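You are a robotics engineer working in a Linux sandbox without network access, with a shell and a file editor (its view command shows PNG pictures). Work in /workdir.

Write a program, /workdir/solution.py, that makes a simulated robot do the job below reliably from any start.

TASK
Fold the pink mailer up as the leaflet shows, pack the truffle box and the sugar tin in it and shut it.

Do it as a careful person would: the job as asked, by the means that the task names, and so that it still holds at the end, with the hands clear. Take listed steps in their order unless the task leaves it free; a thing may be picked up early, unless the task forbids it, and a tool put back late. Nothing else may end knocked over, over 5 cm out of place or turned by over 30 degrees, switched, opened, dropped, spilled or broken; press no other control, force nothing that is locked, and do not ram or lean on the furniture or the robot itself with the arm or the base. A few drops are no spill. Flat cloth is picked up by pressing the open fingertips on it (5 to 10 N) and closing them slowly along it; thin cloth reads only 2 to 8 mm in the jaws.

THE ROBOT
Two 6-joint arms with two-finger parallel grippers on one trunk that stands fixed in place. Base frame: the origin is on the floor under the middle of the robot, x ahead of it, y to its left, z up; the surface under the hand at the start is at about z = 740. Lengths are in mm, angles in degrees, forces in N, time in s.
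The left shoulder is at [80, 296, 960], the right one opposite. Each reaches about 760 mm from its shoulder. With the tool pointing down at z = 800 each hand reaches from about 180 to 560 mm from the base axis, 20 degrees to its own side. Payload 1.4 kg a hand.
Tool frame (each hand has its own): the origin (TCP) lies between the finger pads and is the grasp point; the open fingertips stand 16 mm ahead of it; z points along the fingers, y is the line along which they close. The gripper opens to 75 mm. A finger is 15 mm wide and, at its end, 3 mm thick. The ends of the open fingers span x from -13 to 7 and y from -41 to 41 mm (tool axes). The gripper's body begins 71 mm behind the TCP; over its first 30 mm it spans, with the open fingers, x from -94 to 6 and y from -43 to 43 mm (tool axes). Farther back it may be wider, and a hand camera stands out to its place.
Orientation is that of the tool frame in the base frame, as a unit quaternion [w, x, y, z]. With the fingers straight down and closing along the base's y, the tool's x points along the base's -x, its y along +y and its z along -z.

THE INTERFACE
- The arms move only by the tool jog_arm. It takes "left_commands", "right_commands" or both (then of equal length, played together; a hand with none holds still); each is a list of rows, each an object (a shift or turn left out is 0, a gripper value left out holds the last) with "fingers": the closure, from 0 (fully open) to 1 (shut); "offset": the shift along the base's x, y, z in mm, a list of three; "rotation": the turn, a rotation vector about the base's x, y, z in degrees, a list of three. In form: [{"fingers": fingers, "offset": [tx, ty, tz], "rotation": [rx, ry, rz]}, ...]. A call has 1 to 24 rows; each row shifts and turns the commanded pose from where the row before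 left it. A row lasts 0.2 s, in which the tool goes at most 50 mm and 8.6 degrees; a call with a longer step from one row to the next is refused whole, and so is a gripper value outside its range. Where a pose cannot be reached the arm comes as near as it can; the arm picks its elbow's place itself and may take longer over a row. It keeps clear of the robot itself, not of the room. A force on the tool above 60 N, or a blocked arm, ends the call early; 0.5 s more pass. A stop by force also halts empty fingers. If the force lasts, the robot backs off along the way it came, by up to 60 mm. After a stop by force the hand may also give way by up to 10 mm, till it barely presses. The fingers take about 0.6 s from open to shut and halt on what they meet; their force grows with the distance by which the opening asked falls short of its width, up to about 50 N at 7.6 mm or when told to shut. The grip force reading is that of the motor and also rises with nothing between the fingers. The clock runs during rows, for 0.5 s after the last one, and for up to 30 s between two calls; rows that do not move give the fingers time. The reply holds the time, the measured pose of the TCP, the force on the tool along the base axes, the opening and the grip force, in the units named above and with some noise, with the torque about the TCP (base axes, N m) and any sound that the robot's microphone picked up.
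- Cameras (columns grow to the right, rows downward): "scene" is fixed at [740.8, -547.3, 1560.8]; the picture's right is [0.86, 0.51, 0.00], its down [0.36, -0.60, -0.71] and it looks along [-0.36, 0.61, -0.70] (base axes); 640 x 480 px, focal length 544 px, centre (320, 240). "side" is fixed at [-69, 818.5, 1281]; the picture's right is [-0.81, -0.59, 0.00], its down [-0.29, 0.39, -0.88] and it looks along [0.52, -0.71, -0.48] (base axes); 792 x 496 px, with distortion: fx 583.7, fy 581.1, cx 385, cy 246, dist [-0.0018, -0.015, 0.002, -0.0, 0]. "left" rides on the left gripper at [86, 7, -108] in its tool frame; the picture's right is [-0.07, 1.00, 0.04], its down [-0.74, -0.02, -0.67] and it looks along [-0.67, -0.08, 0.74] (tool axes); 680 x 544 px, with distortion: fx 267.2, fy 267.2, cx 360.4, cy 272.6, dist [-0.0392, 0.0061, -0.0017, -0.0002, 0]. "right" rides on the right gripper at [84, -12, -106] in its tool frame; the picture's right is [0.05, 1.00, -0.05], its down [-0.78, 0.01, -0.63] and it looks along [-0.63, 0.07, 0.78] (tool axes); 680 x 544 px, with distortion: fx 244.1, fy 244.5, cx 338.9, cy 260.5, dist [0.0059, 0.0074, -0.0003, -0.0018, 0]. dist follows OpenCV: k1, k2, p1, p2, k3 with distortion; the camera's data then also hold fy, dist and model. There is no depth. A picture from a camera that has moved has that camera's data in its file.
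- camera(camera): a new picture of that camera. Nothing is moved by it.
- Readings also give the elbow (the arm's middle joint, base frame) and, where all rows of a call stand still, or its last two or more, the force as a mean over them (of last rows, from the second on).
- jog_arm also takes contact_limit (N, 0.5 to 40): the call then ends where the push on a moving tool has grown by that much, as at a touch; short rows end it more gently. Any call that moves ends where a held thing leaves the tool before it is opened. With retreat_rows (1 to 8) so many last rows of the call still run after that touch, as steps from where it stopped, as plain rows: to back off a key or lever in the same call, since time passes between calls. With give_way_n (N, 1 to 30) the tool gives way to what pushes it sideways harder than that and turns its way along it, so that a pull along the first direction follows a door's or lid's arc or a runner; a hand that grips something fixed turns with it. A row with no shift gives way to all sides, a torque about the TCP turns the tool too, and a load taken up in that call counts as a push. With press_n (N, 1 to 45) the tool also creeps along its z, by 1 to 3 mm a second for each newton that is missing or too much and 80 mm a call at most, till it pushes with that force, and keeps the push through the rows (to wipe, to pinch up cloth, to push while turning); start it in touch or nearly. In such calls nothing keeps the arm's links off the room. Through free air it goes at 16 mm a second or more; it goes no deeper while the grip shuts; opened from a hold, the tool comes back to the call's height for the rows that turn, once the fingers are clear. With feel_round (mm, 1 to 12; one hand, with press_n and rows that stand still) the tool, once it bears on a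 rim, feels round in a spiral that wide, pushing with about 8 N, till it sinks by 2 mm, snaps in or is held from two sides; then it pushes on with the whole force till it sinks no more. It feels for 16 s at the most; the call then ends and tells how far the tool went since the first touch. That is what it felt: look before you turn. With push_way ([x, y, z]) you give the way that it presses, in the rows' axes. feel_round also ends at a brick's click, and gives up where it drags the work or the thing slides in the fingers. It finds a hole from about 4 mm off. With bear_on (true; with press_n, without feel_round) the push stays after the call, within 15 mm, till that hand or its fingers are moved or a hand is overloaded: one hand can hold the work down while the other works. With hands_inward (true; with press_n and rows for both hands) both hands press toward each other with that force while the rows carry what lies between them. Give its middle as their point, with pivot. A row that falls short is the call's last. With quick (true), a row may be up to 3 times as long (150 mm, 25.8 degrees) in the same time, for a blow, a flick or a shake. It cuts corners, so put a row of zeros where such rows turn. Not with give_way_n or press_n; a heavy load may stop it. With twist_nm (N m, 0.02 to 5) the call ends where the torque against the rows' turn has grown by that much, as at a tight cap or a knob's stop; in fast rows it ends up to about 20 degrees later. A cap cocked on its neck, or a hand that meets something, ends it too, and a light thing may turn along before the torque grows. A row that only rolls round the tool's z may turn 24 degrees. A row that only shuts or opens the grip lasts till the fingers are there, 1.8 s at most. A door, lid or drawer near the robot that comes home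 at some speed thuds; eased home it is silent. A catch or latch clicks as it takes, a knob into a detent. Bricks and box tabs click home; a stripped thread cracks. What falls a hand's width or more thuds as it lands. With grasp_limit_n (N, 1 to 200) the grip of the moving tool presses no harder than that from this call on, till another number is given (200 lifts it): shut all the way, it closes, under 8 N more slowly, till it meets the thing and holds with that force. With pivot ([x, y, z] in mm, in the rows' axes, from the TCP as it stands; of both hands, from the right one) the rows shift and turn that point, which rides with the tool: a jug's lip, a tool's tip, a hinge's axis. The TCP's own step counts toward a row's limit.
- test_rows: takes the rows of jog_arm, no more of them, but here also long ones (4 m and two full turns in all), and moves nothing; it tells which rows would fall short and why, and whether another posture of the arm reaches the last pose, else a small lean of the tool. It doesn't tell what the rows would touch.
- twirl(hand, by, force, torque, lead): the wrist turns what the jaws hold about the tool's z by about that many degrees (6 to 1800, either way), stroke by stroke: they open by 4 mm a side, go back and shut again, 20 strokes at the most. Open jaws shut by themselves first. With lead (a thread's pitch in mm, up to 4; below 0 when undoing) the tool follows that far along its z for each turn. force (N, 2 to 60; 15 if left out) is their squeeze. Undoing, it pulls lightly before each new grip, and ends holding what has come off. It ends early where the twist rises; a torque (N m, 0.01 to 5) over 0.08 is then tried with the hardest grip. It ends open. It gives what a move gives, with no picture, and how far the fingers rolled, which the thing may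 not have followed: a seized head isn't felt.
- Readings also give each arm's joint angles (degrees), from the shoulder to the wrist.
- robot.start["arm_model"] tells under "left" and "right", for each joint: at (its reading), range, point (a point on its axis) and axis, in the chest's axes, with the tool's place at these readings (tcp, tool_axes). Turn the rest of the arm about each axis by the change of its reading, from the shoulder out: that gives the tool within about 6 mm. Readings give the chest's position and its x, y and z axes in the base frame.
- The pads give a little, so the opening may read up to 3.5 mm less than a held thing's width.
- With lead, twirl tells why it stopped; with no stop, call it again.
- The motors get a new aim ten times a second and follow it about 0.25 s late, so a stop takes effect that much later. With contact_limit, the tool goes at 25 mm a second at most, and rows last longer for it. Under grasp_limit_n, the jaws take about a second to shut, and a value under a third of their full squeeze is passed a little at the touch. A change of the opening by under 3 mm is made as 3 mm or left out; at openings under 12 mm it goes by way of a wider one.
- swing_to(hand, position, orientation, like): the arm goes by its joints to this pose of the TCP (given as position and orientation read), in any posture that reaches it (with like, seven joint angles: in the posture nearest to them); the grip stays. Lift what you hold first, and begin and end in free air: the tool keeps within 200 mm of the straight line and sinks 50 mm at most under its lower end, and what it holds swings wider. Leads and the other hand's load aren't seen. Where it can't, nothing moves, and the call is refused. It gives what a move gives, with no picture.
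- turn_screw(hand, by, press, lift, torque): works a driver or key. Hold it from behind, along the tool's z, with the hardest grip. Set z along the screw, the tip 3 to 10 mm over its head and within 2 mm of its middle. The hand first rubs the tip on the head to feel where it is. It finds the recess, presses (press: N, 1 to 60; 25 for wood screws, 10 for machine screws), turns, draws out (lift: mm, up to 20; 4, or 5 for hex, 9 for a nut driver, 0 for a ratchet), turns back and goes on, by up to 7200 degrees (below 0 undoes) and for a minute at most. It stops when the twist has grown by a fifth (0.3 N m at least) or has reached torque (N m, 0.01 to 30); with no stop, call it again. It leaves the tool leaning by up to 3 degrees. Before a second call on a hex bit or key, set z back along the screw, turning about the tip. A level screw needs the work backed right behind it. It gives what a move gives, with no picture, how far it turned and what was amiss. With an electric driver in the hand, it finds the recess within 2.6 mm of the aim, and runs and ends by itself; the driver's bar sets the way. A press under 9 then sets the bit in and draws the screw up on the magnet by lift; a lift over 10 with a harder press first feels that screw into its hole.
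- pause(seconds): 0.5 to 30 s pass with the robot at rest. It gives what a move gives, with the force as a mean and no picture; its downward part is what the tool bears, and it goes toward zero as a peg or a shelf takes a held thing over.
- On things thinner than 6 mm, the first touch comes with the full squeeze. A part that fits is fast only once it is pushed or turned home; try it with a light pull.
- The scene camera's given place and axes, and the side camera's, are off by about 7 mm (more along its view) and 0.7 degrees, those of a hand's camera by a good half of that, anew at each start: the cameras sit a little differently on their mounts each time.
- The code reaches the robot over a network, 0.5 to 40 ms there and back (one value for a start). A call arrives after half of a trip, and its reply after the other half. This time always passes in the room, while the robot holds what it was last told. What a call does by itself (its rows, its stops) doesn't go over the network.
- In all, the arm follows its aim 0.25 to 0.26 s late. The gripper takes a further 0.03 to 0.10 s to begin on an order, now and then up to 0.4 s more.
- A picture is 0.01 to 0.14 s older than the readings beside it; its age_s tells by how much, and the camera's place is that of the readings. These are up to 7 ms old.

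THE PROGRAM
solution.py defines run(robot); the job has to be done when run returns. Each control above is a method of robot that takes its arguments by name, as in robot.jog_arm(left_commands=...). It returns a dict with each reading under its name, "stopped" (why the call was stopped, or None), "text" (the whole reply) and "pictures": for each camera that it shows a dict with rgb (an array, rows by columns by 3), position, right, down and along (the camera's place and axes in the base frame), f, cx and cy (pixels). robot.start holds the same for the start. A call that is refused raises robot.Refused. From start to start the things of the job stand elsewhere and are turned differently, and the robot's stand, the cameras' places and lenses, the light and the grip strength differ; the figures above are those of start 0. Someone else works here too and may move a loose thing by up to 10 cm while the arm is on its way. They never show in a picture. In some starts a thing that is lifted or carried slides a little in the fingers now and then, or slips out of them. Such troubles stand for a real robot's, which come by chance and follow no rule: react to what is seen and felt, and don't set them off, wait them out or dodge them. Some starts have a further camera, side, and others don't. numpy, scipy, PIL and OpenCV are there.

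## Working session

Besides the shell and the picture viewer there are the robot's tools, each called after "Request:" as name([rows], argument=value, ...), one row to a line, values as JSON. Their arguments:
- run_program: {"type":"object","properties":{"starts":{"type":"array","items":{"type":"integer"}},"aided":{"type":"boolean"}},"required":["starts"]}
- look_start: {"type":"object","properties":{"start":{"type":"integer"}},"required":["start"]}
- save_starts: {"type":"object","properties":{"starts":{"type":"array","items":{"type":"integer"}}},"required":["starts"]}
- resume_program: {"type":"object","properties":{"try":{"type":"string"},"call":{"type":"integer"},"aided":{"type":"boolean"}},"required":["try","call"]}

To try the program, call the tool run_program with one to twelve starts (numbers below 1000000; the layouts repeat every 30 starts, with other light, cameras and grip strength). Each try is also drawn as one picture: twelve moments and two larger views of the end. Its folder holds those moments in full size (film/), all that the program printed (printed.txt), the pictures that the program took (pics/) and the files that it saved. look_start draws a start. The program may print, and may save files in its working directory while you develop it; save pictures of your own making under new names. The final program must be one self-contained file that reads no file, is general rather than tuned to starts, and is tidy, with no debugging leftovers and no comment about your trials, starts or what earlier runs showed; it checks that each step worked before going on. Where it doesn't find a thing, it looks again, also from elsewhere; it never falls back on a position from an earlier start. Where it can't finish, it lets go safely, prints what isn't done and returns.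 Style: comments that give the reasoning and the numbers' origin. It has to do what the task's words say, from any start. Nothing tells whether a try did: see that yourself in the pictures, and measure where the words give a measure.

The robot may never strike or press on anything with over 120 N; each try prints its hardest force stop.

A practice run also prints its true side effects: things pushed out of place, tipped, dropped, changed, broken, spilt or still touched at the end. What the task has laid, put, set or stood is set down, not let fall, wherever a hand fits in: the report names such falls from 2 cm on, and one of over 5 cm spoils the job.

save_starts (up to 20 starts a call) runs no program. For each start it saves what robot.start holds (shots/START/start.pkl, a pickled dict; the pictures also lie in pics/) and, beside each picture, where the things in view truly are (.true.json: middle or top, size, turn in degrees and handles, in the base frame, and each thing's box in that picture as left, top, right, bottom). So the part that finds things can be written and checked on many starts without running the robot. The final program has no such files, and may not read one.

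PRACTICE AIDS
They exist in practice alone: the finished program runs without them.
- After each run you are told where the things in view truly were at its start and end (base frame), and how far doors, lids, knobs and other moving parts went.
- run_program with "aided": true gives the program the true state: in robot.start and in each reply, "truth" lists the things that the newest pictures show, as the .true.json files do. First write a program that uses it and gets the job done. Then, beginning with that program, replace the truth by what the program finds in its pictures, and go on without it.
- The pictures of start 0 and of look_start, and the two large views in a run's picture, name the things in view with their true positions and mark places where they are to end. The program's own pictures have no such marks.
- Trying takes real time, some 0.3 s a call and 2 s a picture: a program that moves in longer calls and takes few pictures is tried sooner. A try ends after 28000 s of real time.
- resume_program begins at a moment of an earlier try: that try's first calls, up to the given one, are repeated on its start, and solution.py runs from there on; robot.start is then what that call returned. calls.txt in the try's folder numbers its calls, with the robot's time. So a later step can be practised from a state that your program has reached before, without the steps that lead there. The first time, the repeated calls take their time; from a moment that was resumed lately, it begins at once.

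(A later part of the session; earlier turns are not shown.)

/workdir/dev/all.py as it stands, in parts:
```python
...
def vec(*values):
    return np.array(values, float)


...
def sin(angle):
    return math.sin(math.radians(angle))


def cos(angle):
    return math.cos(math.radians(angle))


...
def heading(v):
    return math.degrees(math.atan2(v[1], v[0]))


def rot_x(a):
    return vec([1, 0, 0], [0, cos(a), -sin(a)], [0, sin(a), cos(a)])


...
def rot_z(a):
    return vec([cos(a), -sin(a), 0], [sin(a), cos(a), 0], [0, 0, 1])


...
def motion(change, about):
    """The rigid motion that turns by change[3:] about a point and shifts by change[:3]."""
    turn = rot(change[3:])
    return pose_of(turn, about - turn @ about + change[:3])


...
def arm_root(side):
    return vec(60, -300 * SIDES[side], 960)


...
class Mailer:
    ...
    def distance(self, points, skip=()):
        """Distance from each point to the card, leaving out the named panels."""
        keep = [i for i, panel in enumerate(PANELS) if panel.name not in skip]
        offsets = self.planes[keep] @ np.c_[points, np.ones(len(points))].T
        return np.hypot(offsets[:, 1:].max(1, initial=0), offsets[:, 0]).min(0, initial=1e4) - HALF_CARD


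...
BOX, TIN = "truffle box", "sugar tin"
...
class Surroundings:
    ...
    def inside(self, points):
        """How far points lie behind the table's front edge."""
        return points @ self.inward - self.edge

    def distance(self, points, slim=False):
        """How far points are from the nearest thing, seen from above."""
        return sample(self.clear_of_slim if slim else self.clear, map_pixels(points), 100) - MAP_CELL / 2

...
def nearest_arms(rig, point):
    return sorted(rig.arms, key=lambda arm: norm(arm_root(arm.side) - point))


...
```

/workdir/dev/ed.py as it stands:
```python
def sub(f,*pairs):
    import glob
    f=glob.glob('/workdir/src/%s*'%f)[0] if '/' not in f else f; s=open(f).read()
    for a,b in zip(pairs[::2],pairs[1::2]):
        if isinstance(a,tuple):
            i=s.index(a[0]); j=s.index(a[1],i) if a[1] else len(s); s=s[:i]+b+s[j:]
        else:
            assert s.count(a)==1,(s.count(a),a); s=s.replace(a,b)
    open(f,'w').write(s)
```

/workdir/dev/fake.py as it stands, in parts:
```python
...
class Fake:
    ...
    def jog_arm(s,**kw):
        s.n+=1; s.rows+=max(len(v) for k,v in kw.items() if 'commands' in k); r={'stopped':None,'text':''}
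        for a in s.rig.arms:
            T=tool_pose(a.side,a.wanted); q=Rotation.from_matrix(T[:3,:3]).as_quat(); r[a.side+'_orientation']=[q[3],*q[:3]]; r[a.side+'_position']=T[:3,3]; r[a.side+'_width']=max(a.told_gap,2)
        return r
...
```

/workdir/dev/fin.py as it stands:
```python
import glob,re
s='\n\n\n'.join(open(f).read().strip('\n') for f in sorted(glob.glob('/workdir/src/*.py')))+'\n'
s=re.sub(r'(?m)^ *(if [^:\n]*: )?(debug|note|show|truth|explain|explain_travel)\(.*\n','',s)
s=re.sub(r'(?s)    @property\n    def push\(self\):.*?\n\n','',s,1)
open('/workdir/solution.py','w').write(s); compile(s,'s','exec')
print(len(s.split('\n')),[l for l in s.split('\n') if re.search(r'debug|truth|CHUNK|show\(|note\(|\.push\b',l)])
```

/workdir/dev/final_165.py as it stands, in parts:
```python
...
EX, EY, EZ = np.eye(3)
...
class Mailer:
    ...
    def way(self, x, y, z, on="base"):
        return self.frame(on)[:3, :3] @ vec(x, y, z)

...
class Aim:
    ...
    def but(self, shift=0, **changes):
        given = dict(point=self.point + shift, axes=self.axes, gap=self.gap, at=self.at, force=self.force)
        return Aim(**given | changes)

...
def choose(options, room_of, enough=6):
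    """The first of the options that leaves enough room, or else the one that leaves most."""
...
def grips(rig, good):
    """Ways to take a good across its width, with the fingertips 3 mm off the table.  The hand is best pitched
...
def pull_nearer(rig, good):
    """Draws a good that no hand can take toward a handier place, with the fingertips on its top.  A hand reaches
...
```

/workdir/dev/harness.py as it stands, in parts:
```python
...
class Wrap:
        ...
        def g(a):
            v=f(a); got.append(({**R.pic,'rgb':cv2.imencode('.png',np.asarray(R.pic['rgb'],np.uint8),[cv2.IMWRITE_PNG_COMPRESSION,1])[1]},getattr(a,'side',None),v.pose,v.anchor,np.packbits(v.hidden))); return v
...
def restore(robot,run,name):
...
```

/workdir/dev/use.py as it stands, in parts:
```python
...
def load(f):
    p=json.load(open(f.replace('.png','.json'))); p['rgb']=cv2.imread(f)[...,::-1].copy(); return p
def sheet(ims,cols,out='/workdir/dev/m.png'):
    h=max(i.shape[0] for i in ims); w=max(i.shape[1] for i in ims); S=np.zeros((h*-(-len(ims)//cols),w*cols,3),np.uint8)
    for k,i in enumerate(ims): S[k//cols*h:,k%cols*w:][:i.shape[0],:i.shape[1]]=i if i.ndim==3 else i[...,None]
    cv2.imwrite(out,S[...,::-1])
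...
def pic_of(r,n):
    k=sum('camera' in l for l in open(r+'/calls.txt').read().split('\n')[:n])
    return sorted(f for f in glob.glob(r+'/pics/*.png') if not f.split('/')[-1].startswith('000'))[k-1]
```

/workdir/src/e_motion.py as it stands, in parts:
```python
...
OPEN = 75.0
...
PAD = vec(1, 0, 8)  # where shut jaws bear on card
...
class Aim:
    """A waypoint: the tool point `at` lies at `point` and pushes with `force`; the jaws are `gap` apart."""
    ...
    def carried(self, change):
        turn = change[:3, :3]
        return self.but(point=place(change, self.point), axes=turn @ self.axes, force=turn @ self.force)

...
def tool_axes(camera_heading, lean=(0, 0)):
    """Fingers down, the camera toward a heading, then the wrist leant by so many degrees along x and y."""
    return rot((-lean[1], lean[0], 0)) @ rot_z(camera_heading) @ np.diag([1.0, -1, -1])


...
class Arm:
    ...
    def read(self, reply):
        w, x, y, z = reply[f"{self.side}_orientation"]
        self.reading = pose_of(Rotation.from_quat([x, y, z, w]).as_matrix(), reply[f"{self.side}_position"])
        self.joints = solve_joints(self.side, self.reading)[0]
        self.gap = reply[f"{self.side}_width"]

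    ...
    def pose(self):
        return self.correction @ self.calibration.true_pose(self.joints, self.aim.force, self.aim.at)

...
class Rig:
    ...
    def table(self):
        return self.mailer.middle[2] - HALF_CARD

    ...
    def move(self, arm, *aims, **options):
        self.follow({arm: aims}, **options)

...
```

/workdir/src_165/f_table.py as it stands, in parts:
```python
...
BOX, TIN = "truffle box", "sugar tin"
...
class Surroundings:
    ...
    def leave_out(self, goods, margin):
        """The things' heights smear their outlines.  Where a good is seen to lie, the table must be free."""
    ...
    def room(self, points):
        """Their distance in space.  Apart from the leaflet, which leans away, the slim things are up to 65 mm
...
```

```bash
cd /workdir/runs; for r in 175_start232 175_start52; do echo == $r; cat $r/cks.txt; sed -n '/== lift/,$p' $r/log.txt | cut -c1-200; cat $r/texts.txt | grep -v "joints allow" | tail; done; sed -n 55,95p 175_start232/calls.txt | tr '\n' ';'
```

```text
== 175_start232
cal 60 110
77 taken
78 taken
79 taken
82 taken
83 taken
84 taken
85 taken
87 taken
90 heard: crack
91 taken
== 175_start52
cal 61 110
50 taken
55 taken
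58 taken
59 taken
60 taken
61 taken
63 taken
67 taken
69 taken
73 taken
55 106.4 s jog_arm;56 109.5 s jog_arm;57 114.3 s camera;58 114.3 s camera;59 114.4 s camera;60 114.5 s camera;61 123.0 s jog_arm;62 123.0 s camera;63 125.0 s jog_arm;64 128.3 s jog_arm;65 129.6 s jog_arm;66 130.3 s jog_arm;67 131.0 s jog_arm;68 136.4 s jog_arm;69 136.4 s camera;70 136.4 s camera;71 136.5 s camera;72 136.5 s camera;73 150.5 s jog_arm;74 153.9 s jog_arm;75 153.9 s camera;76 153.9 s camera;77 154.0 s camera;78 155.4 s camera;79 155.5 s camera;80 158.9 s jog_arm;81 161.7 s jog_arm;82 161.7 s camera;83 161.8 s camera;84 161.8 s camera;85 161.8 s camera;86 167.6 s jog_arm;87 167.6 s camera;88 169.4 s jog_arm;89 172.5 s jog_arm;90 173.9 s jog_arm;91 174.0 s camera;92 179.0 s jog_arm;93 180.1 s jog_arm;94 181.8 s jog_arm;
```

```bash
cd /workdir/runs; for r in 175_start232 175_start52; do echo == $r; tail -22 $r/log.txt | cut -c1-200; done; cd ../dev; cat > q.py <<'EOF'
exec(open('use.py').read())
r='/workdir/runs/175_start232'
fs=[pic_of(r,n) for n in (62,87,91)]+[pic_of('/workdir/runs/175_start52',n) for n in (63,67)]
sheet([load(f)['rgb'][60:400,180:540] for f in fs],5)
EOF
python q.py
```

```text
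== 175_start232
 travel r -4 ends 23 44 at 0/79 23 r own [17 30 76 76 13 -90]
calibrated 18 1.1930272874382228
calibrated 18 1.538137126440196
route [(array([370., 0.]), -90)]
truffle box [606.1 134.7 749.9] [607. 131.3 749.7] [100. 43.8 21. ]
 #63 l [-279.2 109.5 14.8] err [2.8 -3.6 1.1] push [-0.1 0.8 -2.3] w 68.6
 #64 l [-280.5 110.6 13.9] err [1.5 -2.5 0.1] push [0. 0.8 -2.2] w 47.2
stopped in row 2 (left hand): the held thing left the tool; the commanded pose is now the measured one [14.9, -4.6, -0.4] [0.0, -0.3, 0.5]
TROUBLE a move ended early: stopped in row 2 (left hand): the held thing left the tool; the commanded pose is now the measured one settle set_aside set_aside pick_up move follow
#77 look lr [358.7 -43.8] -122.9 lbe=-1
route [(array([370., 0.]), -90)]
truffle box [605.5 132.3 749.6] [607.4 130.3 749.7] [99.7 43.7 20.9]
 #88 l [-278.5 110.2 14.6] err [2.7 -4.2 0.9] push [0. 0.6 -1.9] w 67.1
 #89 l [-278.7 110.9 13.4] err [2.6 -3.4 -0.3] push [0. 0.7 -1.8] w 45.6
 #90 heard: crack
load [1.3 -3.3 12.7] [1.3 0. 12.7]
== 175_start52
calibrated 18 1.1895309103047533
calibrated 18 1.4246212499375603
route [(array([370., 0.]), -90)]
truffle box [606.9 133.7 749.9] [606.6 131.1 749.9] [101.1 44.3 21.2]
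 #64 l [-279.8 106.7 14.8] err [1.7 -4.7 1.1] push [-0.2 1.2 -2.6] w 68.0
 #65 l [-278.8 104.3 9.4] err [2.7 -7.2 -4.4] push [-0.1 0.5 -0.8] w 0.0
truffle box [606.6 131.1 749.9] [615. 206.2 749.9] [101.9 44.6 21.3]
truffle box [615. 206.2 749.9] [615.6 207.3 750.1] [103.3 45.3 21.7]
 #70 l [-349.1 73.6 15.6] err [1.2 -3.8 1.9] push [-0.5 1.2 -2.9] w 68.8
 #71 l [-347.9 72.1 13.6] err [2.4 -5.3 -0.1] push [-0.5 1.2 -2.5] w 48.0
load [2.7 -5. 12.2] [-3.9 2.9 18. ]
```

View /workdir/dev/m.png

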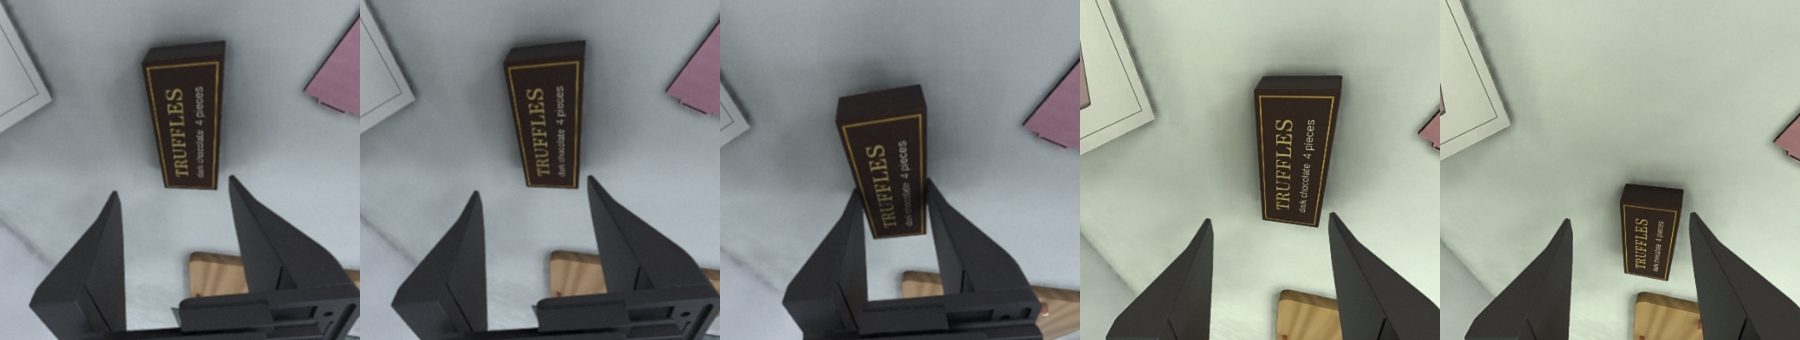

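```bash
cd /workdir; cat > solution.py <<'EOF'
def run(robot):
    def p(r): print(r["t"], r["left_position"], r["left_width"], r["left_gripper_force"], r["left_contact_force"], r.get("stopped"), [l for l in r["text"].split("\n") if "heard" in l])
    p(robot.start)
    p(robot.jog_arm(left_commands=[{"offset":[0,0,0],"fingers":1}]*4))
    for k in range(10):
        p(robot.jog_arm(left_commands=[{"offset":[0,0,6],"fingers":1}]))
EOF
```

```text
(no output)
```

Request:
resume_program(try="175_start232", call=89)

```text
start 232: the program ran to its end; ended at 182 s after 11 calls; force stops 0; side effects: gift truffles broken; gift truffles is still touched; picture: runs/176_start232/film.png
truly, at the start (base frame, mm): pink mailer middle [360.0, -45.0, 742.0], turned -123.0 degrees; truffle box middle [605.0, 130.0, 751.0], turned -99.0 degrees; pink mailer inside top [363.0, -47.0, 743.0], turned -123.0 degrees; sugar tin middle [360.0, -307.0, 749.0], turned 114.0 degrees; copper post middle [364.0, 464.0, 771.0], turned -46.0 degrees; copper post middle [338.0, 412.0, 771.0], turned 0.0 degrees; copper post middle [347.0, 583.0, 771.0], turned -8.0 degrees; copper post middle [338.0, 348.0, 771.0], turned -9.0 degrees; white globe middle [375.0, -547.0, 765.0], turned 34.0 degrees; battery middle [221.0, -631.0, 755.0], turned -49.0 degrees; napkin holder middle [540.0, 479.0, 755.0], turned -100.0 degrees; battery rest middle [205.0, -645.0, 748.0], turned -49.0 degrees; battery middle [190.0, -658.0, 755.0], turned -49.0 degrees; white globe middle [425.0, -514.0, 765.0], turned 34.0 degrees; white globe middle [408.0, -597.0, 765.0], turned 34.0 degrees; globe holder middle [417.0, -555.0, 746.0], turned -56.0 degrees
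truly, at the end (base frame, mm): pink mailer middle [360.0, -45.0, 742.0], turned -123.0 degrees; truffle box middle [599.0, 131.0, 793.0], turned -97.0 degrees; pink mailer inside top [363.0, -47.0, 743.0], turned -123.0 degrees; sugar tin middle [360.0, -307.0, 749.0], turned 114.0 degrees; pink mailer left inner wall middle [469.0, 123.0, 742.0], turned to -0.0 degrees (shut 90.0, open 0.0); pink mailer left wall top middle [449.0, 93.0, 742.0], turned to -0.0 degrees (shut 90.0, open 0.0); pink mailer left back ear middle [500.0, 3.0, 742.0], turned to 0.0 degrees (shut 90.0, open 0.0); pink mailer left outer wall middle [429.0, 62.0, 742.0], turned to 0.0 degrees (shut 90.0, open 0.0); pink mailer left lid wing middle [572.0, -56.0, 742.0], turned to 0.0 degrees (shut 90.0, open 0.0); pink mailer left front ear middle [347.0, 103.0, 742.0], turned to 0.0 degrees (shut 90.0, open 0.0); pink mailer right inner wall middle [250.0, -212.0, 742.0], turned to -0.0 degrees (shut 90.0, open 0.0); pink mailer right back ear middle [372.0, -192.0, 742.0], turned to 0.0 degrees (shut 90.0, open 0.0); pink mailer right lid wing middle [455.0, -235.0, 742.0], turned to 0.0 degrees (shut 90.0, open 0.0); white globe middle [425.0, -514.0, 765.0], turned 34.0 degrees; pink mailer right wall top middle [270.0, -182.0, 742.0], turned to -0.0 degrees (shut 90.0, open 0.0); pink mailer back wall middle [437.0, -95.0, 742.0], turned to -0.0 degrees (shut 90.0, open 0.0)
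truly, parts that move: pink mailer right back ear turns from 90 (shut) to 0 (open) degrees: 0 at the start, 0 to 0 on the way, 0 at the end; pink mailer right inner wall turns from 90 (shut) to 0 (open) degrees: 0 at the start, 0 to 0 on the way, -0 at the end; pink mailer right lid wing turns from 90 (shut) to 0 (open) degrees: 0 at the start, 0 to 0 on the way, 0 at the end; pink mailer right wall top turns from 90 (shut) to 0 (open) degrees: 0 at the start, 0 to 0 on the way, -0 at the end; pink mailer right outer wall turns from 90 (shut) to 0 (open) degrees: -0 at the start, -0 to -0 on the way, 0 at the end; pink mailer left front ear turns from 90 (shut) to 0 (open) degrees: -0 at the start, -0 to -0 on the way, 0 at the end; pink mailer front wall turns from 90 (shut) to 0 (open) degrees: 0 at the start, 0 to 0 on the way, 0 at the end; pink mailer left outer wall turns from 90 (shut) to 0 (open) degrees: -0 at the start, -0 to -0 on the way, 0 at the end
172.5 [600.3, 128.5, 764.4] 45.6 7.1 [-3.8, 2.0, 2.4] None []
173.8 [600.3, 128.5, 764.4] 45.6 7.1 [-3.2, 2.3, 2.7] None []
174.5 [600.1, 128.5, 765.9] 45.2 5.9 [1.8, 0.2, 1.7] None []
175.8 [600.2, 129.1, 767.7] 42.5 6.7 [-7.6, 2.1, 0.9] None ['heard: crack']
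176.5 [598.3, 129.7, 768.9] 42.5 5.5 [-15.0, 4.1, 0.1] None []
177.2 [595.8, 131.1, 769.4] 42.5 5.9 [-0.8, 0.0, -1.6] None []
177.9 [594.8, 131.3, 772.0] 42.5 5.7 [1.6, -0.6, -0.4] None []
179.2 [595.4, 130.8, 781.9] 42.1 8.6 [-1.2, 0.2, -1.7] None []
179.9 [594.9, 131.6, 785.8] 42.1 8.8 [4.1, -0.9, -1.5] None []
180.7 [595.5, 130.7, 793.5] 42.1 8.5 [-0.7, 0.6, -1.6] None []
181.4 [594.2, 130.7, 797.4] 42.1 8.9 [0.1, 1.2, -1.9] None []
182.1 [595.8, 129.5, 808.5] 42.1 8.4 [-12.5, 4.6, -2.0] None []
```

Request:
resume_program(try="175_start232", call=90)

```text
start 232: the program ran to its end; ended at 183 s after 11 calls; force stops 0; side effects: gift truffles broken; gift truffles is still touched; picture: runs/177_start232/film.png
truly, at the start (base frame, mm): pink mailer middle [360.0, -45.0, 742.0], turned -123.0 degrees; truffle box middle [605.0, 130.0, 751.0], turned -99.0 degrees; pink mailer inside top [363.0, -47.0, 743.0], turned -123.0 degrees; sugar tin middle [360.0, -307.0, 749.0], turned 114.0 degrees; copper post middle [364.0, 464.0, 771.0], turned -46.0 degrees; copper post middle [338.0, 412.0, 771.0], turned 0.0 degrees; copper post middle [347.0, 583.0, 771.0], turned -8.0 degrees; copper post middle [338.0, 348.0, 771.0], turned -9.0 degrees; white globe middle [375.0, -547.0, 765.0], turned 34.0 degrees; battery middle [221.0, -631.0, 755.0], turned -49.0 degrees; napkin holder middle [540.0, 479.0, 755.0], turned -100.0 degrees; battery rest middle [205.0, -645.0, 748.0], turned -49.0 degrees; battery middle [190.0, -658.0, 755.0], turned -49.0 degrees; white globe middle [425.0, -514.0, 765.0], turned 34.0 degrees; white globe middle [408.0, -597.0, 765.0], turned 34.0 degrees; globe holder middle [417.0, -555.0, 746.0],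 turned -56.0 degrees
truly, at the end (base frame, mm): pink mailer middle [360.0, -45.0, 742.0], turned -123.0 degrees; truffle box middle [606.0, 129.0, 830.0], turned -98.0 degrees; pink mailer inside top [363.0, -47.0, 743.0], turned -123.0 degrees; sugar tin middle [360.0, -307.0, 749.0], turned 114.0 degrees; pink mailer left inner wall middle [469.0, 123.0, 742.0], turned to -0.0 degrees (shut 90.0, open 0.0); pink mailer left wall top middle [449.0, 93.0, 742.0], turned to -0.0 degrees (shut 90.0, open 0.0); pink mailer left back ear middle [500.0, 3.0, 742.0], turned to 0.0 degrees (shut 90.0, open 0.0); pink mailer left outer wall middle [429.0, 62.0, 742.0], turned to 0.0 degrees (shut 90.0, open 0.0); pink mailer left lid wing middle [572.0, -56.0, 742.0], turned to 0.0 degrees (shut 90.0, open 0.0); pink mailer right inner wall middle [250.0, -212.0, 742.0], turned to -0.0 degrees (shut 90.0, open 0.0); pink mailer right back ear middle [372.0, -192.0, 742.0], turned to 0.0 degrees (shut 90.0, open 0.0); pink mailer right lid wing middle [455.0, -235.0, 742.0], turned to 0.0 degrees (shut 90.0, open 0.0); white globe middle [425.0, -514.0, 765.0], turned 34.0 degrees; pink mailer right wall top middle [270.0, -182.0, 742.0], turned to -0.0 degrees (shut 90.0, open 0.0); pink mailer left front ear middle [347.0, 103.0, 742.0], turned to 0.0 degrees (shut 90.0, open 0.0); white globe middle [375.0, -547.0, 765.0], turned 34.0 degrees
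truly, parts that move: pink mailer left inner wall turns from 90 (shut) to 0 (open) degrees: -0 at the start, -0 to -0 on the way, -0 at the end; pink mailer left wall top turns from 90 (shut) to 0 (open) degrees: -0 at the start, -0 to -0 on the way, -0 at the end; pink mailer left back ear turns from 90 (shut) to 0 (open) degrees: 0 at the start, 0 to 0 on the way, 0 at the end; pink mailer left outer wall turns from 90 (shut) to 0 (open) degrees: 0 at the start, 0 to 0 on the way, 0 at the end; pink mailer left lid wing turns from 90 (shut) to 0 (open) degrees: 0 at the start, 0 to 0 on the way, 0 at the end; pink mailer left front ear turns from 90 (shut) to 0 (open) degrees: 0 at the start, 0 to 0 on the way, 0 at the end; pink mailer right inner wall turns from 90 (shut) to 0 (open) degrees: -0 at the start, -0 to -0 on the way, -0 at the end; pink mailer right back ear turns from 90 (shut) to 0 (open) degrees: 0 at the start, 0 to 0 on the way, 0 at the end
173.9 [602.1, 128.1, 792.5] 41.0 7.6 [-6.5, 2.9, -1.2] None ['heard: crack']
175.3 [602.2, 128.0, 792.8] 41.0 7.9 [0.4, 0.0, -1.9] None []
176.0 [605.1, 126.7, 803.0] 41.0 8.3 [-16.3, 5.6, -0.2] None []
176.7 [604.2, 128.0, 806.2] 41.0 8.1 [-6.3, 1.7, -1.1] None []
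177.4 [605.0, 128.1, 812.6] 41.0 7.5 [-1.5, -0.5, -1.0] None []
178.1 [605.4, 128.4, 818.1] 41.0 7.9 [-1.4, 0.9, -0.3] None []
178.9 [605.7, 127.0, 826.4] 41.0 7.6 [15.5, -4.4, -0.3] None []
179.7 [603.0, 128.5, 828.6] 41.0 7.4 [-14.5, 4.9, -1.3] None []
180.4 [605.8, 127.6, 841.5] 41.0 7.7 [-7.8, 3.7, -1.6] None []
181.2 [605.5, 126.8, 847.2] 41.0 8.5 [12.7, -4.2, -0.7] None []
181.9 [604.9, 125.9, 854.8] 41.0 7.9 [-10.3, 3.8, -1.5] None []
182.7 [604.0, 126.3, 856.2] 41.0 7.5 [11.5, -4.6, -1.1] None []
```

```bash
cd /workdir; cat > solution.py <<'EOF'
def run(robot):
    def p(t,r):
        print(t,r["t"], r["left_position"][2], r["left_width"], r["left_gripper_force"], (r.get("stopped") or "")[:60], [l for l in r["text"].split("\n") if "heard" in l]); return r
    def j(z,f,n,**k): return robot.jog_arm(left_commands=[{"offset":[0,0,z],"fingers":f}]*n,**k)
    for L in (7.5,7.5,7.5,7.5,7.5,10,10,10):
        p(f"close {L}",j(0,1,7,grasp_limit_n=L))
        r=p("  lift",j(20,1,2))
        if r["stopped"]: return
        p("  rest",j(0,1,2))
        j(-10,1,4)
        j(0,0.1,3,grasp_limit_n=200)
EOF
```

```text
(no output)
```

Request:
resume_program(try="175_start232", call=88)

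```text
start 232: the program ran to its end; ended at 182 s after 7 calls; force stops 0; side effects: the hand isn't clear of gift truffles; picture: runs/178_start232/film.png
truly, at the start (base frame, mm): pink mailer middle [360.0, -45.0, 742.0], turned -123.0 degrees; truffle box middle [605.0, 130.0, 751.0], turned -99.0 degrees; pink mailer inside top [363.0, -47.0, 743.0], turned -123.0 degrees; sugar tin middle [360.0, -307.0, 749.0], turned 114.0 degrees; copper post middle [364.0, 464.0, 771.0], turned -46.0 degrees; copper post middle [338.0, 412.0, 771.0], turned 0.0 degrees; copper post middle [347.0, 583.0, 771.0], turned -8.0 degrees; copper post middle [338.0, 348.0, 771.0], turned -9.0 degrees; white globe middle [375.0, -547.0, 765.0], turned 34.0 degrees; battery middle [221.0, -631.0, 755.0], turned -49.0 degrees; napkin holder middle [540.0, 479.0, 755.0], turned -100.0 degrees; battery rest middle [205.0, -645.0, 748.0], turned -49.0 degrees; battery middle [190.0, -658.0, 755.0], turned -49.0 degrees; white globe middle [425.0, -514.0, 765.0], turned 34.0 degrees; white globe middle [408.0, -597.0, 765.0], turned 34.0 degrees; globe holder middle [417.0, -555.0, 746.0], turned -56.0 degrees
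truly, at the end (base frame, mm): pink mailer middle [360.0, -45.0, 742.0], turned -123.0 degrees; truffle box middle [603.0, 131.0, 751.0], turned -97.0 degrees; pink mailer inside top [363.0, -47.0, 743.0], turned -123.0 degrees; sugar tin middle [360.0, -307.0, 749.0], turned 114.0 degrees; pink mailer left inner wall middle [469.0, 123.0, 742.0], turned to -0.0 degrees (shut 90.0, open 0.0); pink mailer left wall top middle [449.0, 93.0, 742.0], turned to -0.0 degrees (shut 90.0, open 0.0); pink mailer left back ear middle [500.0, 3.0, 742.0], turned to 0.0 degrees (shut 90.0, open 0.0); pink mailer left outer wall middle [429.0, 62.0, 742.0], turned to 0.0 degrees (shut 90.0, open 0.0); pink mailer left lid wing middle [572.0, -56.0, 742.0], turned to 0.0 degrees (shut 90.0, open 0.0); pink mailer left front ear middle [347.0, 103.0, 742.0], turned to 0.0 degrees (shut 90.0, open 0.0); pink mailer right inner wall middle [250.0, -212.0, 742.0], turned to -0.0 degrees (shut 90.0, open 0.0); pink mailer right back ear middle [372.0, -192.0, 742.0], turned to 0.0 degrees (shut 90.0, open 0.0); pink mailer right lid wing middle [455.0, -235.0, 742.0], turned to 0.0 degrees (shut 90.0, open 0.0); white globe middle [425.0, -514.0, 765.0], turned 34.0 degrees; pink mailer right wall top middle [270.0, -182.0, 742.0], turned to -0.0 degrees (shut 90.0, open 0.0); pink mailer back wall middle [437.0, -95.0, 742.0], turned to -0.0 degrees (shut 90.0, open 0.0)
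truly, parts that move: pink mailer right back ear turns from 90 (shut) to 0 (open) degrees: 0 at the start, 0 to 0 on the way, 0 at the end; pink mailer right inner wall turns from 90 (shut) to 0 (open) degrees: 0 at the start, 0 to 0 on the way, -0 at the end; pink mailer right lid wing turns from 90 (shut) to 0 (open) degrees: 0 at the start, 0 to 0 on the way, 0 at the end; pink mailer right wall top turns from 90 (shut) to 0 (open) degrees: 0 at the start, 0 to 0 on the way, -0 at the end; pink mailer right outer wall turns from 90 (shut) to 0 (open) degrees: -0 at the start, -0 to -0 on the way, 0 at the end; pink mailer left front ear turns from 90 (shut) to 0 (open) degrees: -0 at the start, -0 to -0 on the way, 0 at the end; pink mailer front wall turns from 90 (shut) to 0 (open) degrees: 0 at the start, 0 to 0 on the way, 0 at the end; pink mailer left outer wall turns from 90 (shut) to 0 (open) degrees: -0 at the start, -0 to -0 on the way, 0 at the end
close 7.5 172.5 763.8 47.2 5.4  []
  lift 173.9 784.6 43.7 6.8  []
  rest 174.8 784.6 43.7 6.8  []
close 7.5 180.8 764.0 45.2 6.4  []
  lift 182.4 780.2 31.2 0.1 stopped in row 2 (left hand): the held thing left the tool;  []
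```

```bash
cd /workdir; cp dev/final_165.py solution.py; cd dev; grep -n "def room" -B1 -A14 ../src/f_table.py | cut -d- -f2-; cat > q.py <<'EOF'
exec(open('use.py').read())
def explain(room,option): print('      (room %.0f)'%room,end='')
for f in sorted(glob.glob('/workdir/runs/*/ck_cal.pkl'),key=lambda f:(int(f.split('/')[-2].split('start')[1])%30,int(f.split('/')[-2].split('_')[0]))):
    n=f.split('/')[-2]; s=int(n.split('start')[1])
    if s%30 not in (0,1,22,29,15) or int(n.split('_')[0])<115: continue
    rig=restore(None,n+'/','cal')
    rig.bring=lambda g:None
    rig.move=lambda arm,*a,**k: print(' pull',a[2].point-a[1].point,'z',a[1].axes[:,2],'room %.0f'%min(rig.room(arm,x,touching=[BOX]) for x in a))
    print(s%30,n)
    for k in range(4):
        good=rig.goods[BOX]; rig.surroundings.leave_out([good],4)
        try:
            arm,grip=choose([g for g in grips(rig,good) if abs(g[1].axes[2,1])<.02],lambda way:(rig.room(way[0],way[1].but(up*EZ),touching=[BOX]) for up in (0,50)))
            print('   grip',good.middle,'room %.0f'%min(rig.room(arm,grip.but(up*EZ),touching=[BOX]) for up in (0,50))); break
        except Trouble:
            try: pull_nearer(rig,good)
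            except Trouble: print('   NO PULL'); break
EOF
python q.py
```

```text
140:    def room(self, points):
        """Their distance in space.  Apart from the leaflet, which leans away, the slim things are up to 65 mm
        high and the broad ones up to 50."""
        return np.min([np.hypot(np.maximum(self.distance(points, slim), 0),
                                np.maximum(points[:, 2] - self.level - height, 0))
                       for slim, height in ((False, 50), (True, 65))], 0)


0 124_start30
   grip [396.4 505.  749.9] room 9
0 142_start60
      (room -9) pull [ 17.1 -88.4   0. ] z [ 0.4  0.2 -0.9] room 21
   grip [413.3 416.  749.4] room 62
0 158_start210
      (room -7) pull [ 17.2 -88.3   0. ] z [ 0.4  0.2 -0.9] room 23
   grip [413.1 416.8 749.9] room 62
1 118_start31
      (room -13) pull [-85.1 -29.3   0. ] z [ 0.5  0.1 -0.9] room 23
   grip [422.8 327.5 748. ] room 29
1 124_start61
      (room -11) pull [-84.5 -30.8   0. ] z [ 0.5  0.1 -0.9] room 22
   grip [422.  327.1 750.2] room 28
1 142_start91
      (room -10) pull [-84.9 -29.8   0. ] z [ 0.5  0.1 -0.9] room 22
   grip [422.8 327.5 750.1] room 34
1 158_start211
      (room -7) pull [-82.3 -36.4   0. ] z [ 0.5  0.1 -0.9] room 26
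   grip [421.8 326.4 750. ] room 33
15 122_start75
      (room -110) pull [-88.6  15.6   0. ] z [ 0.6  0.1 -0.8] room 16
      (room -72) pull [-58.2  68.7   0. ] z [ 0.5  0.1 -0.9] room 37
      (room -56) pull [-81.4  38.3   0. ] z [ 0.4  0.2 -0.9] room 60
   grip [483.8 528.3 753.3] room 40
15 124_start105
      (room -110) pull [-88.6  15.9   0. ] z [ 0.6  0.1 -0.8] room 16
      (room -72) pull [-57.9  68.9   0. ] z [ 0.5  0.1 -0.9] room 37
      (room -56) pull [-81.3  38.7   0. ] z [ 0.4  0.2 -0.9] room 58
   grip [484.6 528.1 753.2] room 11
15 151_start135
      (room -111) pull [-88.7  15.5   0. ] z [ 0.6  0.1 -0.8] room 15
      (room -73) pull [-58.2  68.7   0. ] z [ 0.5  0.1 -0.9] room 36
      (room -56) pull [-81.4  38.5   0. ] z [ 0.4  0.2 -0.9] room 57
   grip [484.7 528.9 753.1] room 37
22 122_start52
      (room -66) pull [-26.2  86.1   0. ] z [ 0.4 -0.1 -0.9] room 42
      (room 1)   grip [580.5 219.4 749.7] room 1
22 151_start82
      (room -66) pull [-26.1  86.1   0. ] z [ 0.4 -0.1 -0.9] room 43
      (room 2)   grip [579.7 219.8 749.7] room 2
22 175_start232
      (room -66) pull [-26.4  86.    0. ] z [ 0.4 -0.1 -0.9] room 43
      (room 2)   grip [579.7 220.8 749.9] room 2
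22 175_start52
      (room -66) pull [-26.3  86.1   0. ] z [ 0.4 -0.1 -0.9] room 42
      (room 1)   grip [580.6 219.7 749.9] room 1
29 118_start59
      (room -2)   grip [598.2 485.8 749. ] room -2
29 133_start29
      (room -12) pull [ 42.1 -79.5   0. ] z [ 0.4  0.2 -0.9] room 17
   grip [640.5 407.  748. ] room 11
```

```bash
cd /workdir/dev; cat > p.py <<'EOF'
from ed import sub
sub('j1', """        # Of tilted jaws the upper finger barely reaches below the good's top, unless the lower one bears on the table.
        low = grip.but(-4 * EZ, force=-1.5 * EZ) if abs(grip.axes[2, 1]) > sin(3) else grip
        rig.move(arm, grip.but(35 * EZ), low, speed=12)
""", """        rig.move(arm, grip.but(35 * EZ), grip, speed=12)
""", """            rig.move(arm, low.but(gap=0), rest=6,""", """            rig.move(arm, grip.but(gap=0), rest=6,""",
'''    by 22 degrees, as it has to be in the tray."""
    for tilt in (0,) if good.name == TIN else (0, 7, -7, 13, -13):
        for arm, pitch in itertools.product(nearest_arms(rig, good.middle), (22, 30, 14, 38)):
            homeward, lengthwise = heading(arm_root(arm.side) - good.middle), heading(good.pose[:, 0])
            for toward in (homeward + vec(0, 25, -25, 50, -50, 80, -80) if good.name == TIN
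                           else (lengthwise, lengthwise + 180)):
                axes = rot_z(toward) @ rot_x(tilt) @ tool_axes(0, (pitch, 0))
                height = max(12.5 + 30 * sin(abs(tilt)), good.size[2] / 2)
                yield arm, Aim((*good.middle[:2], rig.table + height), axes, min(OPEN, good.size[1] + 24), PAD)
''', '''    by 22 degrees, as it has to be in the tray.  The jaws close level: between tilted ones a good rolls as it
    is lifted, and then slips or is squeezed anew."""
    point = (*good.middle[:2], rig.table + max(12.5, good.size[2] / 2))
    for arm, pitch in itertools.product(nearest_arms(rig, good.middle), (22, 30, 14, 38)):
        homeward, lengthwise = heading(arm_root(arm.side) - good.middle), heading(good.pose[:, 0])
        for toward in (homeward + vec(0, 25, -25, 50, -50, 80, -80) if good.name == TIN
                       else (lengthwise, lengthwise + 180)):
            yield arm, Aim(point, rot_z(toward) @ tool_axes(0, (pitch, 0)), min(OPEN, good.size[1] + 24), PAD)
''')
EOF
python p.py; cat > q.py <<'EOF'
exec(open('use.py').read())
def explain(room,option): pass
rng=np.random.default_rng(0)
for ck in ('cal','cls'):
  fs={}
  for f in sorted(glob.glob('/workdir/runs/*/ck_%s.pkl'%ck),key=lambda f:int(f.split('/')[-2].split('_')[0])):
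    fs[int(f.split('/')[-2].split('start')[1])%30]=f.split('/')[-2]
  for L,n in sorted(fs.items()):
    out=[]
    for k in range(14):
        rig=restore(None,n+'/',ck); rig.bring=lambda g:None; rig.move=lambda *a,**k:None
        if BOX not in rig.goods: break
        g0=rig.goods[BOX]
        for _ in range(200):
            a=rng.uniform(0,360); g=g0.carried(motion(np.r_[rng.uniform(40,100)*vec(cos(a),sin(a),0),0,0,rng.uniform(-15,15)],g0.middle)) if k else g0
            if not k or min(rig.surroundings.distance(g.corners).min()-3,rig.mailer.distance(g.corners).min()-10,rig.surroundings.inside(g.corners).min())>0: break
        else: continue
        rig.goods[BOX]=g; pulls=0; res='FAIL%s'%g.middle[:2]
        for att in range(5):
            try:
                for _ in range(8):
                    good=rig.goods[BOX]; rig.surroundings.leave_out([good],4+8*att)
                    try: choose(grips(rig,good),lambda way:(rig.room(way[0],way[1].but(up*EZ),touching=[BOX]) for up in (0,50))); res='%d'%pulls+'*'*att; break
                    except Trouble: pull_nearer(rig,good); pulls+=1
            except Trouble: pass
            if res[0]!='F': break
        out.append(res)
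    print(ck,L,n,*out)
EOF
time python q.py
```

```text
cal 0 158_start210 1 0 0 0 0 0 0 0 0 0 0 0 0 0
cal 1 158_start211 1 0 0 0 0 0 0 0 0 0 0 0 0 0
cal 2 158_start212 0 0 0 1 0 0 0 1 0 0 0 0 0 0
cal 3 158_start213 0 0 0 0 0 0 0 0 0 0 0 0 0 0
cal 4 158_start214 0 1 1 0 1 0 1 1 0 1 1 0 1 0
cal 5 158_start215 0 0 0 0 0 0 1 1 0 0 0 0 1 0
cal 6 158_start216 0 0 0 0 0 0 0 0 0 0 0 1 0 0
cal 7 158_start217 0 1 0 1 1 1 1 0 0 0 0 1 0 0
cal 8 158_start218 0 0 0 0 0 7 6 7 0 0 2 0 0 3
cal 9 158_start219 0 0 0 0 0 0 0 0 0 0 0 0 0 0
cal 10 158_start220 0 0 0 0 0 0 0 0 0 0 0 0 0 0
cal 11 158_start221 0 0 0 0 1 0 0 0 0 0 1 1 0 0
cal 12 151_start102 0 0 0 0 0 0 0 0 0 0 0 0 0 0
cal 13 151_start73 0 0 0 0 0 0 0 0 0 0 0 0 0 0
cal 14 151_start74 0 0 0 0 0 0 0 0 0 0 0 0 0 0
cal 15 151_start135 3 3 1 2 3 3 1 2 1 1 4 3 3 1
cal 16 133_start16 0 1 1 0 0 0 0 0 0 0 0 0 0 1
cal 17 151_start77 0 0 0 1 0 0 1 0 0 0 0 0 0 0
cal 18 151_start108 0 0 0 0 0 0 0 0 0 0 0 0 0 0
cal 19 164_start229 0 0 0 0 0 0 0 0 0 0 0 0 0 0
cal 20 133_start50 0 0 0 0 0 0 0 0 0 0 0 0 0 0
cal 21 151_start111 0 0 0 0 0 0 0 0 0 0 1 0 0 0
cal 22 175_start52 1 2 1 2 2 2 1 1 0 0 0 1 1 1
cal 23 133_start53 0 0 0 1 0 0 0 0 0 0 0 0 0 0
cal 24 133_start54 0 1 0 0 0 0 0 0 0 0 0 0 0 1
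cal 25 151_start85 0 0 0 0 0 0 0 0 0 0 1 0 1 0
cal 26 155_start206 0 0 0 0 0 0 0 0 0 0 0 0 0 0
cal 27 151_start87 0 0 0 0 0 0 0 0 0 0 0 0 0 0
cal 28 133_start28 0 0 0 0 0 0 0 0 0 1 0 0 0 1
cal 29 133_start29 1 0 0 0 1 0 0 0 1 0 0 1 1 0
cls 0 159_start210 1 0 0 0 0 1 0 0 0 1 1 0 0 0
cls 1 158_start211 1 0 0 0 0 0 0 0 0 0 0 0 0 0
cls 2 158_start212 0 0 0 0 0 0 0 0 0 0 0 0 1 1
cls 3 158_start213 0 0 0 0 0 0 0 0 0 0 0 1 0 0
cls 4 158_start214 0 0 0 0 0 0 0 0 0 0 0 0 0 0
cls 5 158_start215 0 0 1 0 0 0 0 0 0 1 0 0 0 0
cls 6 158_start216 0 0 0 0 0 0 0 0 0 0 0 0 0 0
cls 7 158_start217 0 1 0 0 1 0 0 0 1 0 0 2 0 0
cls 8 158_start218 0 0 1 1 0 1 1 0 1 0 0 1 0 0
cls 9 158_start219 0 0 0 0 0 0 0 0 0 0 0 0 0 0
cls 10 158_start220 0 0 0 0 0 0 0 0 0 0 0 0 0 0
cls 11 158_start221 0 1 0 0 0 0 1 0 0 0 1 0 1 0
cls 12 151_start102 0 0 0 0 0 0 0 0 0 0 0 0 0 0
cls 13 151_start73 0 0 0 0 0 0 0 0 0 0 0 0 0 0
cls 14 151_start74 0 0 0 0 0 0 0 0 0 0 0 0 0 0
cls 15 151_start135 2 2 1 2 1 1 1 2 1 3 2 2 1 1
cls 16 133_start16 0 0 1 1 1 0 0 1 0 1 0 1 0 0
cls 17 151_start77 0 0 0 0 0 0 0 0 0 0 0 0 0 0
cls 18 151_start108 0 0 0 0 0 0 1 1 0 0 0 0 0 0
cls 19 151_start79 0 1 0 0 1 0 0 0 1 0 0 0 0 0
cls 20 133_start50 0 0 0 0 1 0 0 0 0 1 0 0 0 0
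cls 21 151_start111 0 1 0 0 0 0 0 0 0 0 0 0 0 0
cls 22 151_start82 0 0 0 0 0 0 0 0 0 0 0 1 0 0
cls 23 133_start53 0 0 0 0 1 0 0 0 0 0 0 0 0 0
cls 24 150_start54 0 0 0 0 0 0 0 0 1 1 0 0 1 0
cls 25 151_start85 0 0 0 0 0 1 0 0 0 1 0 0 0 0
cls 26 155_start206 0 0 0 0 0 0 0 0 0 0 0 0 0 0
cls 27 151_start87 0 0 0 0 0 0 0 0 0 0 0 0 0 0
cls 28 133_start28 0 0 0 0 0 0 0 0 0 0 0 0 1 0
cls 29 133_start29 1 0 1 0 0 1 0 0 0 0 2 0 0 0
real	0m22.326s
user	0m22.358s
sys	0m0.151s
```

```bash
cd /workdir/dev; python fin.py; cp ../solution.py final_179.py; cp -r ../src ../dev/src_179; diff final_165.py ../solution.py; awk 'length>120' ../solution.py | wc -l
```

```text
2683 []
854c854
<         self.clicks, self.latched, self.attempt = 0, [], 0
---
>         self.clicks, self.cracks, self.latched, self.attempt = 0, 0, [], 0
866a867
>         self.cracks += reply["text"].count("crack")
1977,1985c1978,1985
<     by 22 degrees, as it has to be in the tray."""
<     for tilt in (0,) if good.name == TIN else (0, 7, -7, 13, -13):
<         for arm, pitch in itertools.product(nearest_arms(rig, good.middle), (22, 30, 14, 38)):
<             homeward, lengthwise = heading(arm_root(arm.side) - good.middle), heading(good.pose[:, 0])
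<             for toward in (homeward + vec(0, 25, -25, 50, -50, 80, -80) if good.name == TIN
<                            else (lengthwise, lengthwise + 180)):
<                 axes = rot_z(toward) @ rot_x(tilt) @ tool_axes(0, (pitch, 0))
<                 height = max(12.5 + 30 * sin(abs(tilt)), good.size[2] / 2)
<                 yield arm, Aim((*good.middle[:2], rig.table + height), axes, min(OPEN, good.size[1] + 24), PAD)
---
>     by 22 degrees, as it has to be in the tray.  The jaws close level: between tilted ones a good rolls as it
>     is lifted, and then slips or is squeezed anew."""
>     point = (*good.middle[:2], rig.table + max(12.5, good.size[2] / 2))
>     for arm, pitch in itertools.product(nearest_arms(rig, good.middle), (22, 30, 14, 38)):
>         homeward, lengthwise = heading(arm_root(arm.side) - good.middle), heading(good.pose[:, 0])
>         for toward in (homeward + vec(0, 25, -25, 50, -50, 80, -80) if good.name == TIN
>                        else (lengthwise, lengthwise + 180)):
>             yield arm, Aim(point, rot_z(toward) @ tool_axes(0, (pitch, 0)), min(OPEN, good.size[1] + 24), PAD)
2680a2681,2682
>     if rig.cracks:
>         print("A crack was heard on the way, so something may be broken.")
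0
/workdir/dev/fin.py:4: DeprecationWarning: 'count' is passed as positional argument
  s=re.sub(r'(?s)    @property\n    def push\(self\):.*?\n\n','',s,1)
```

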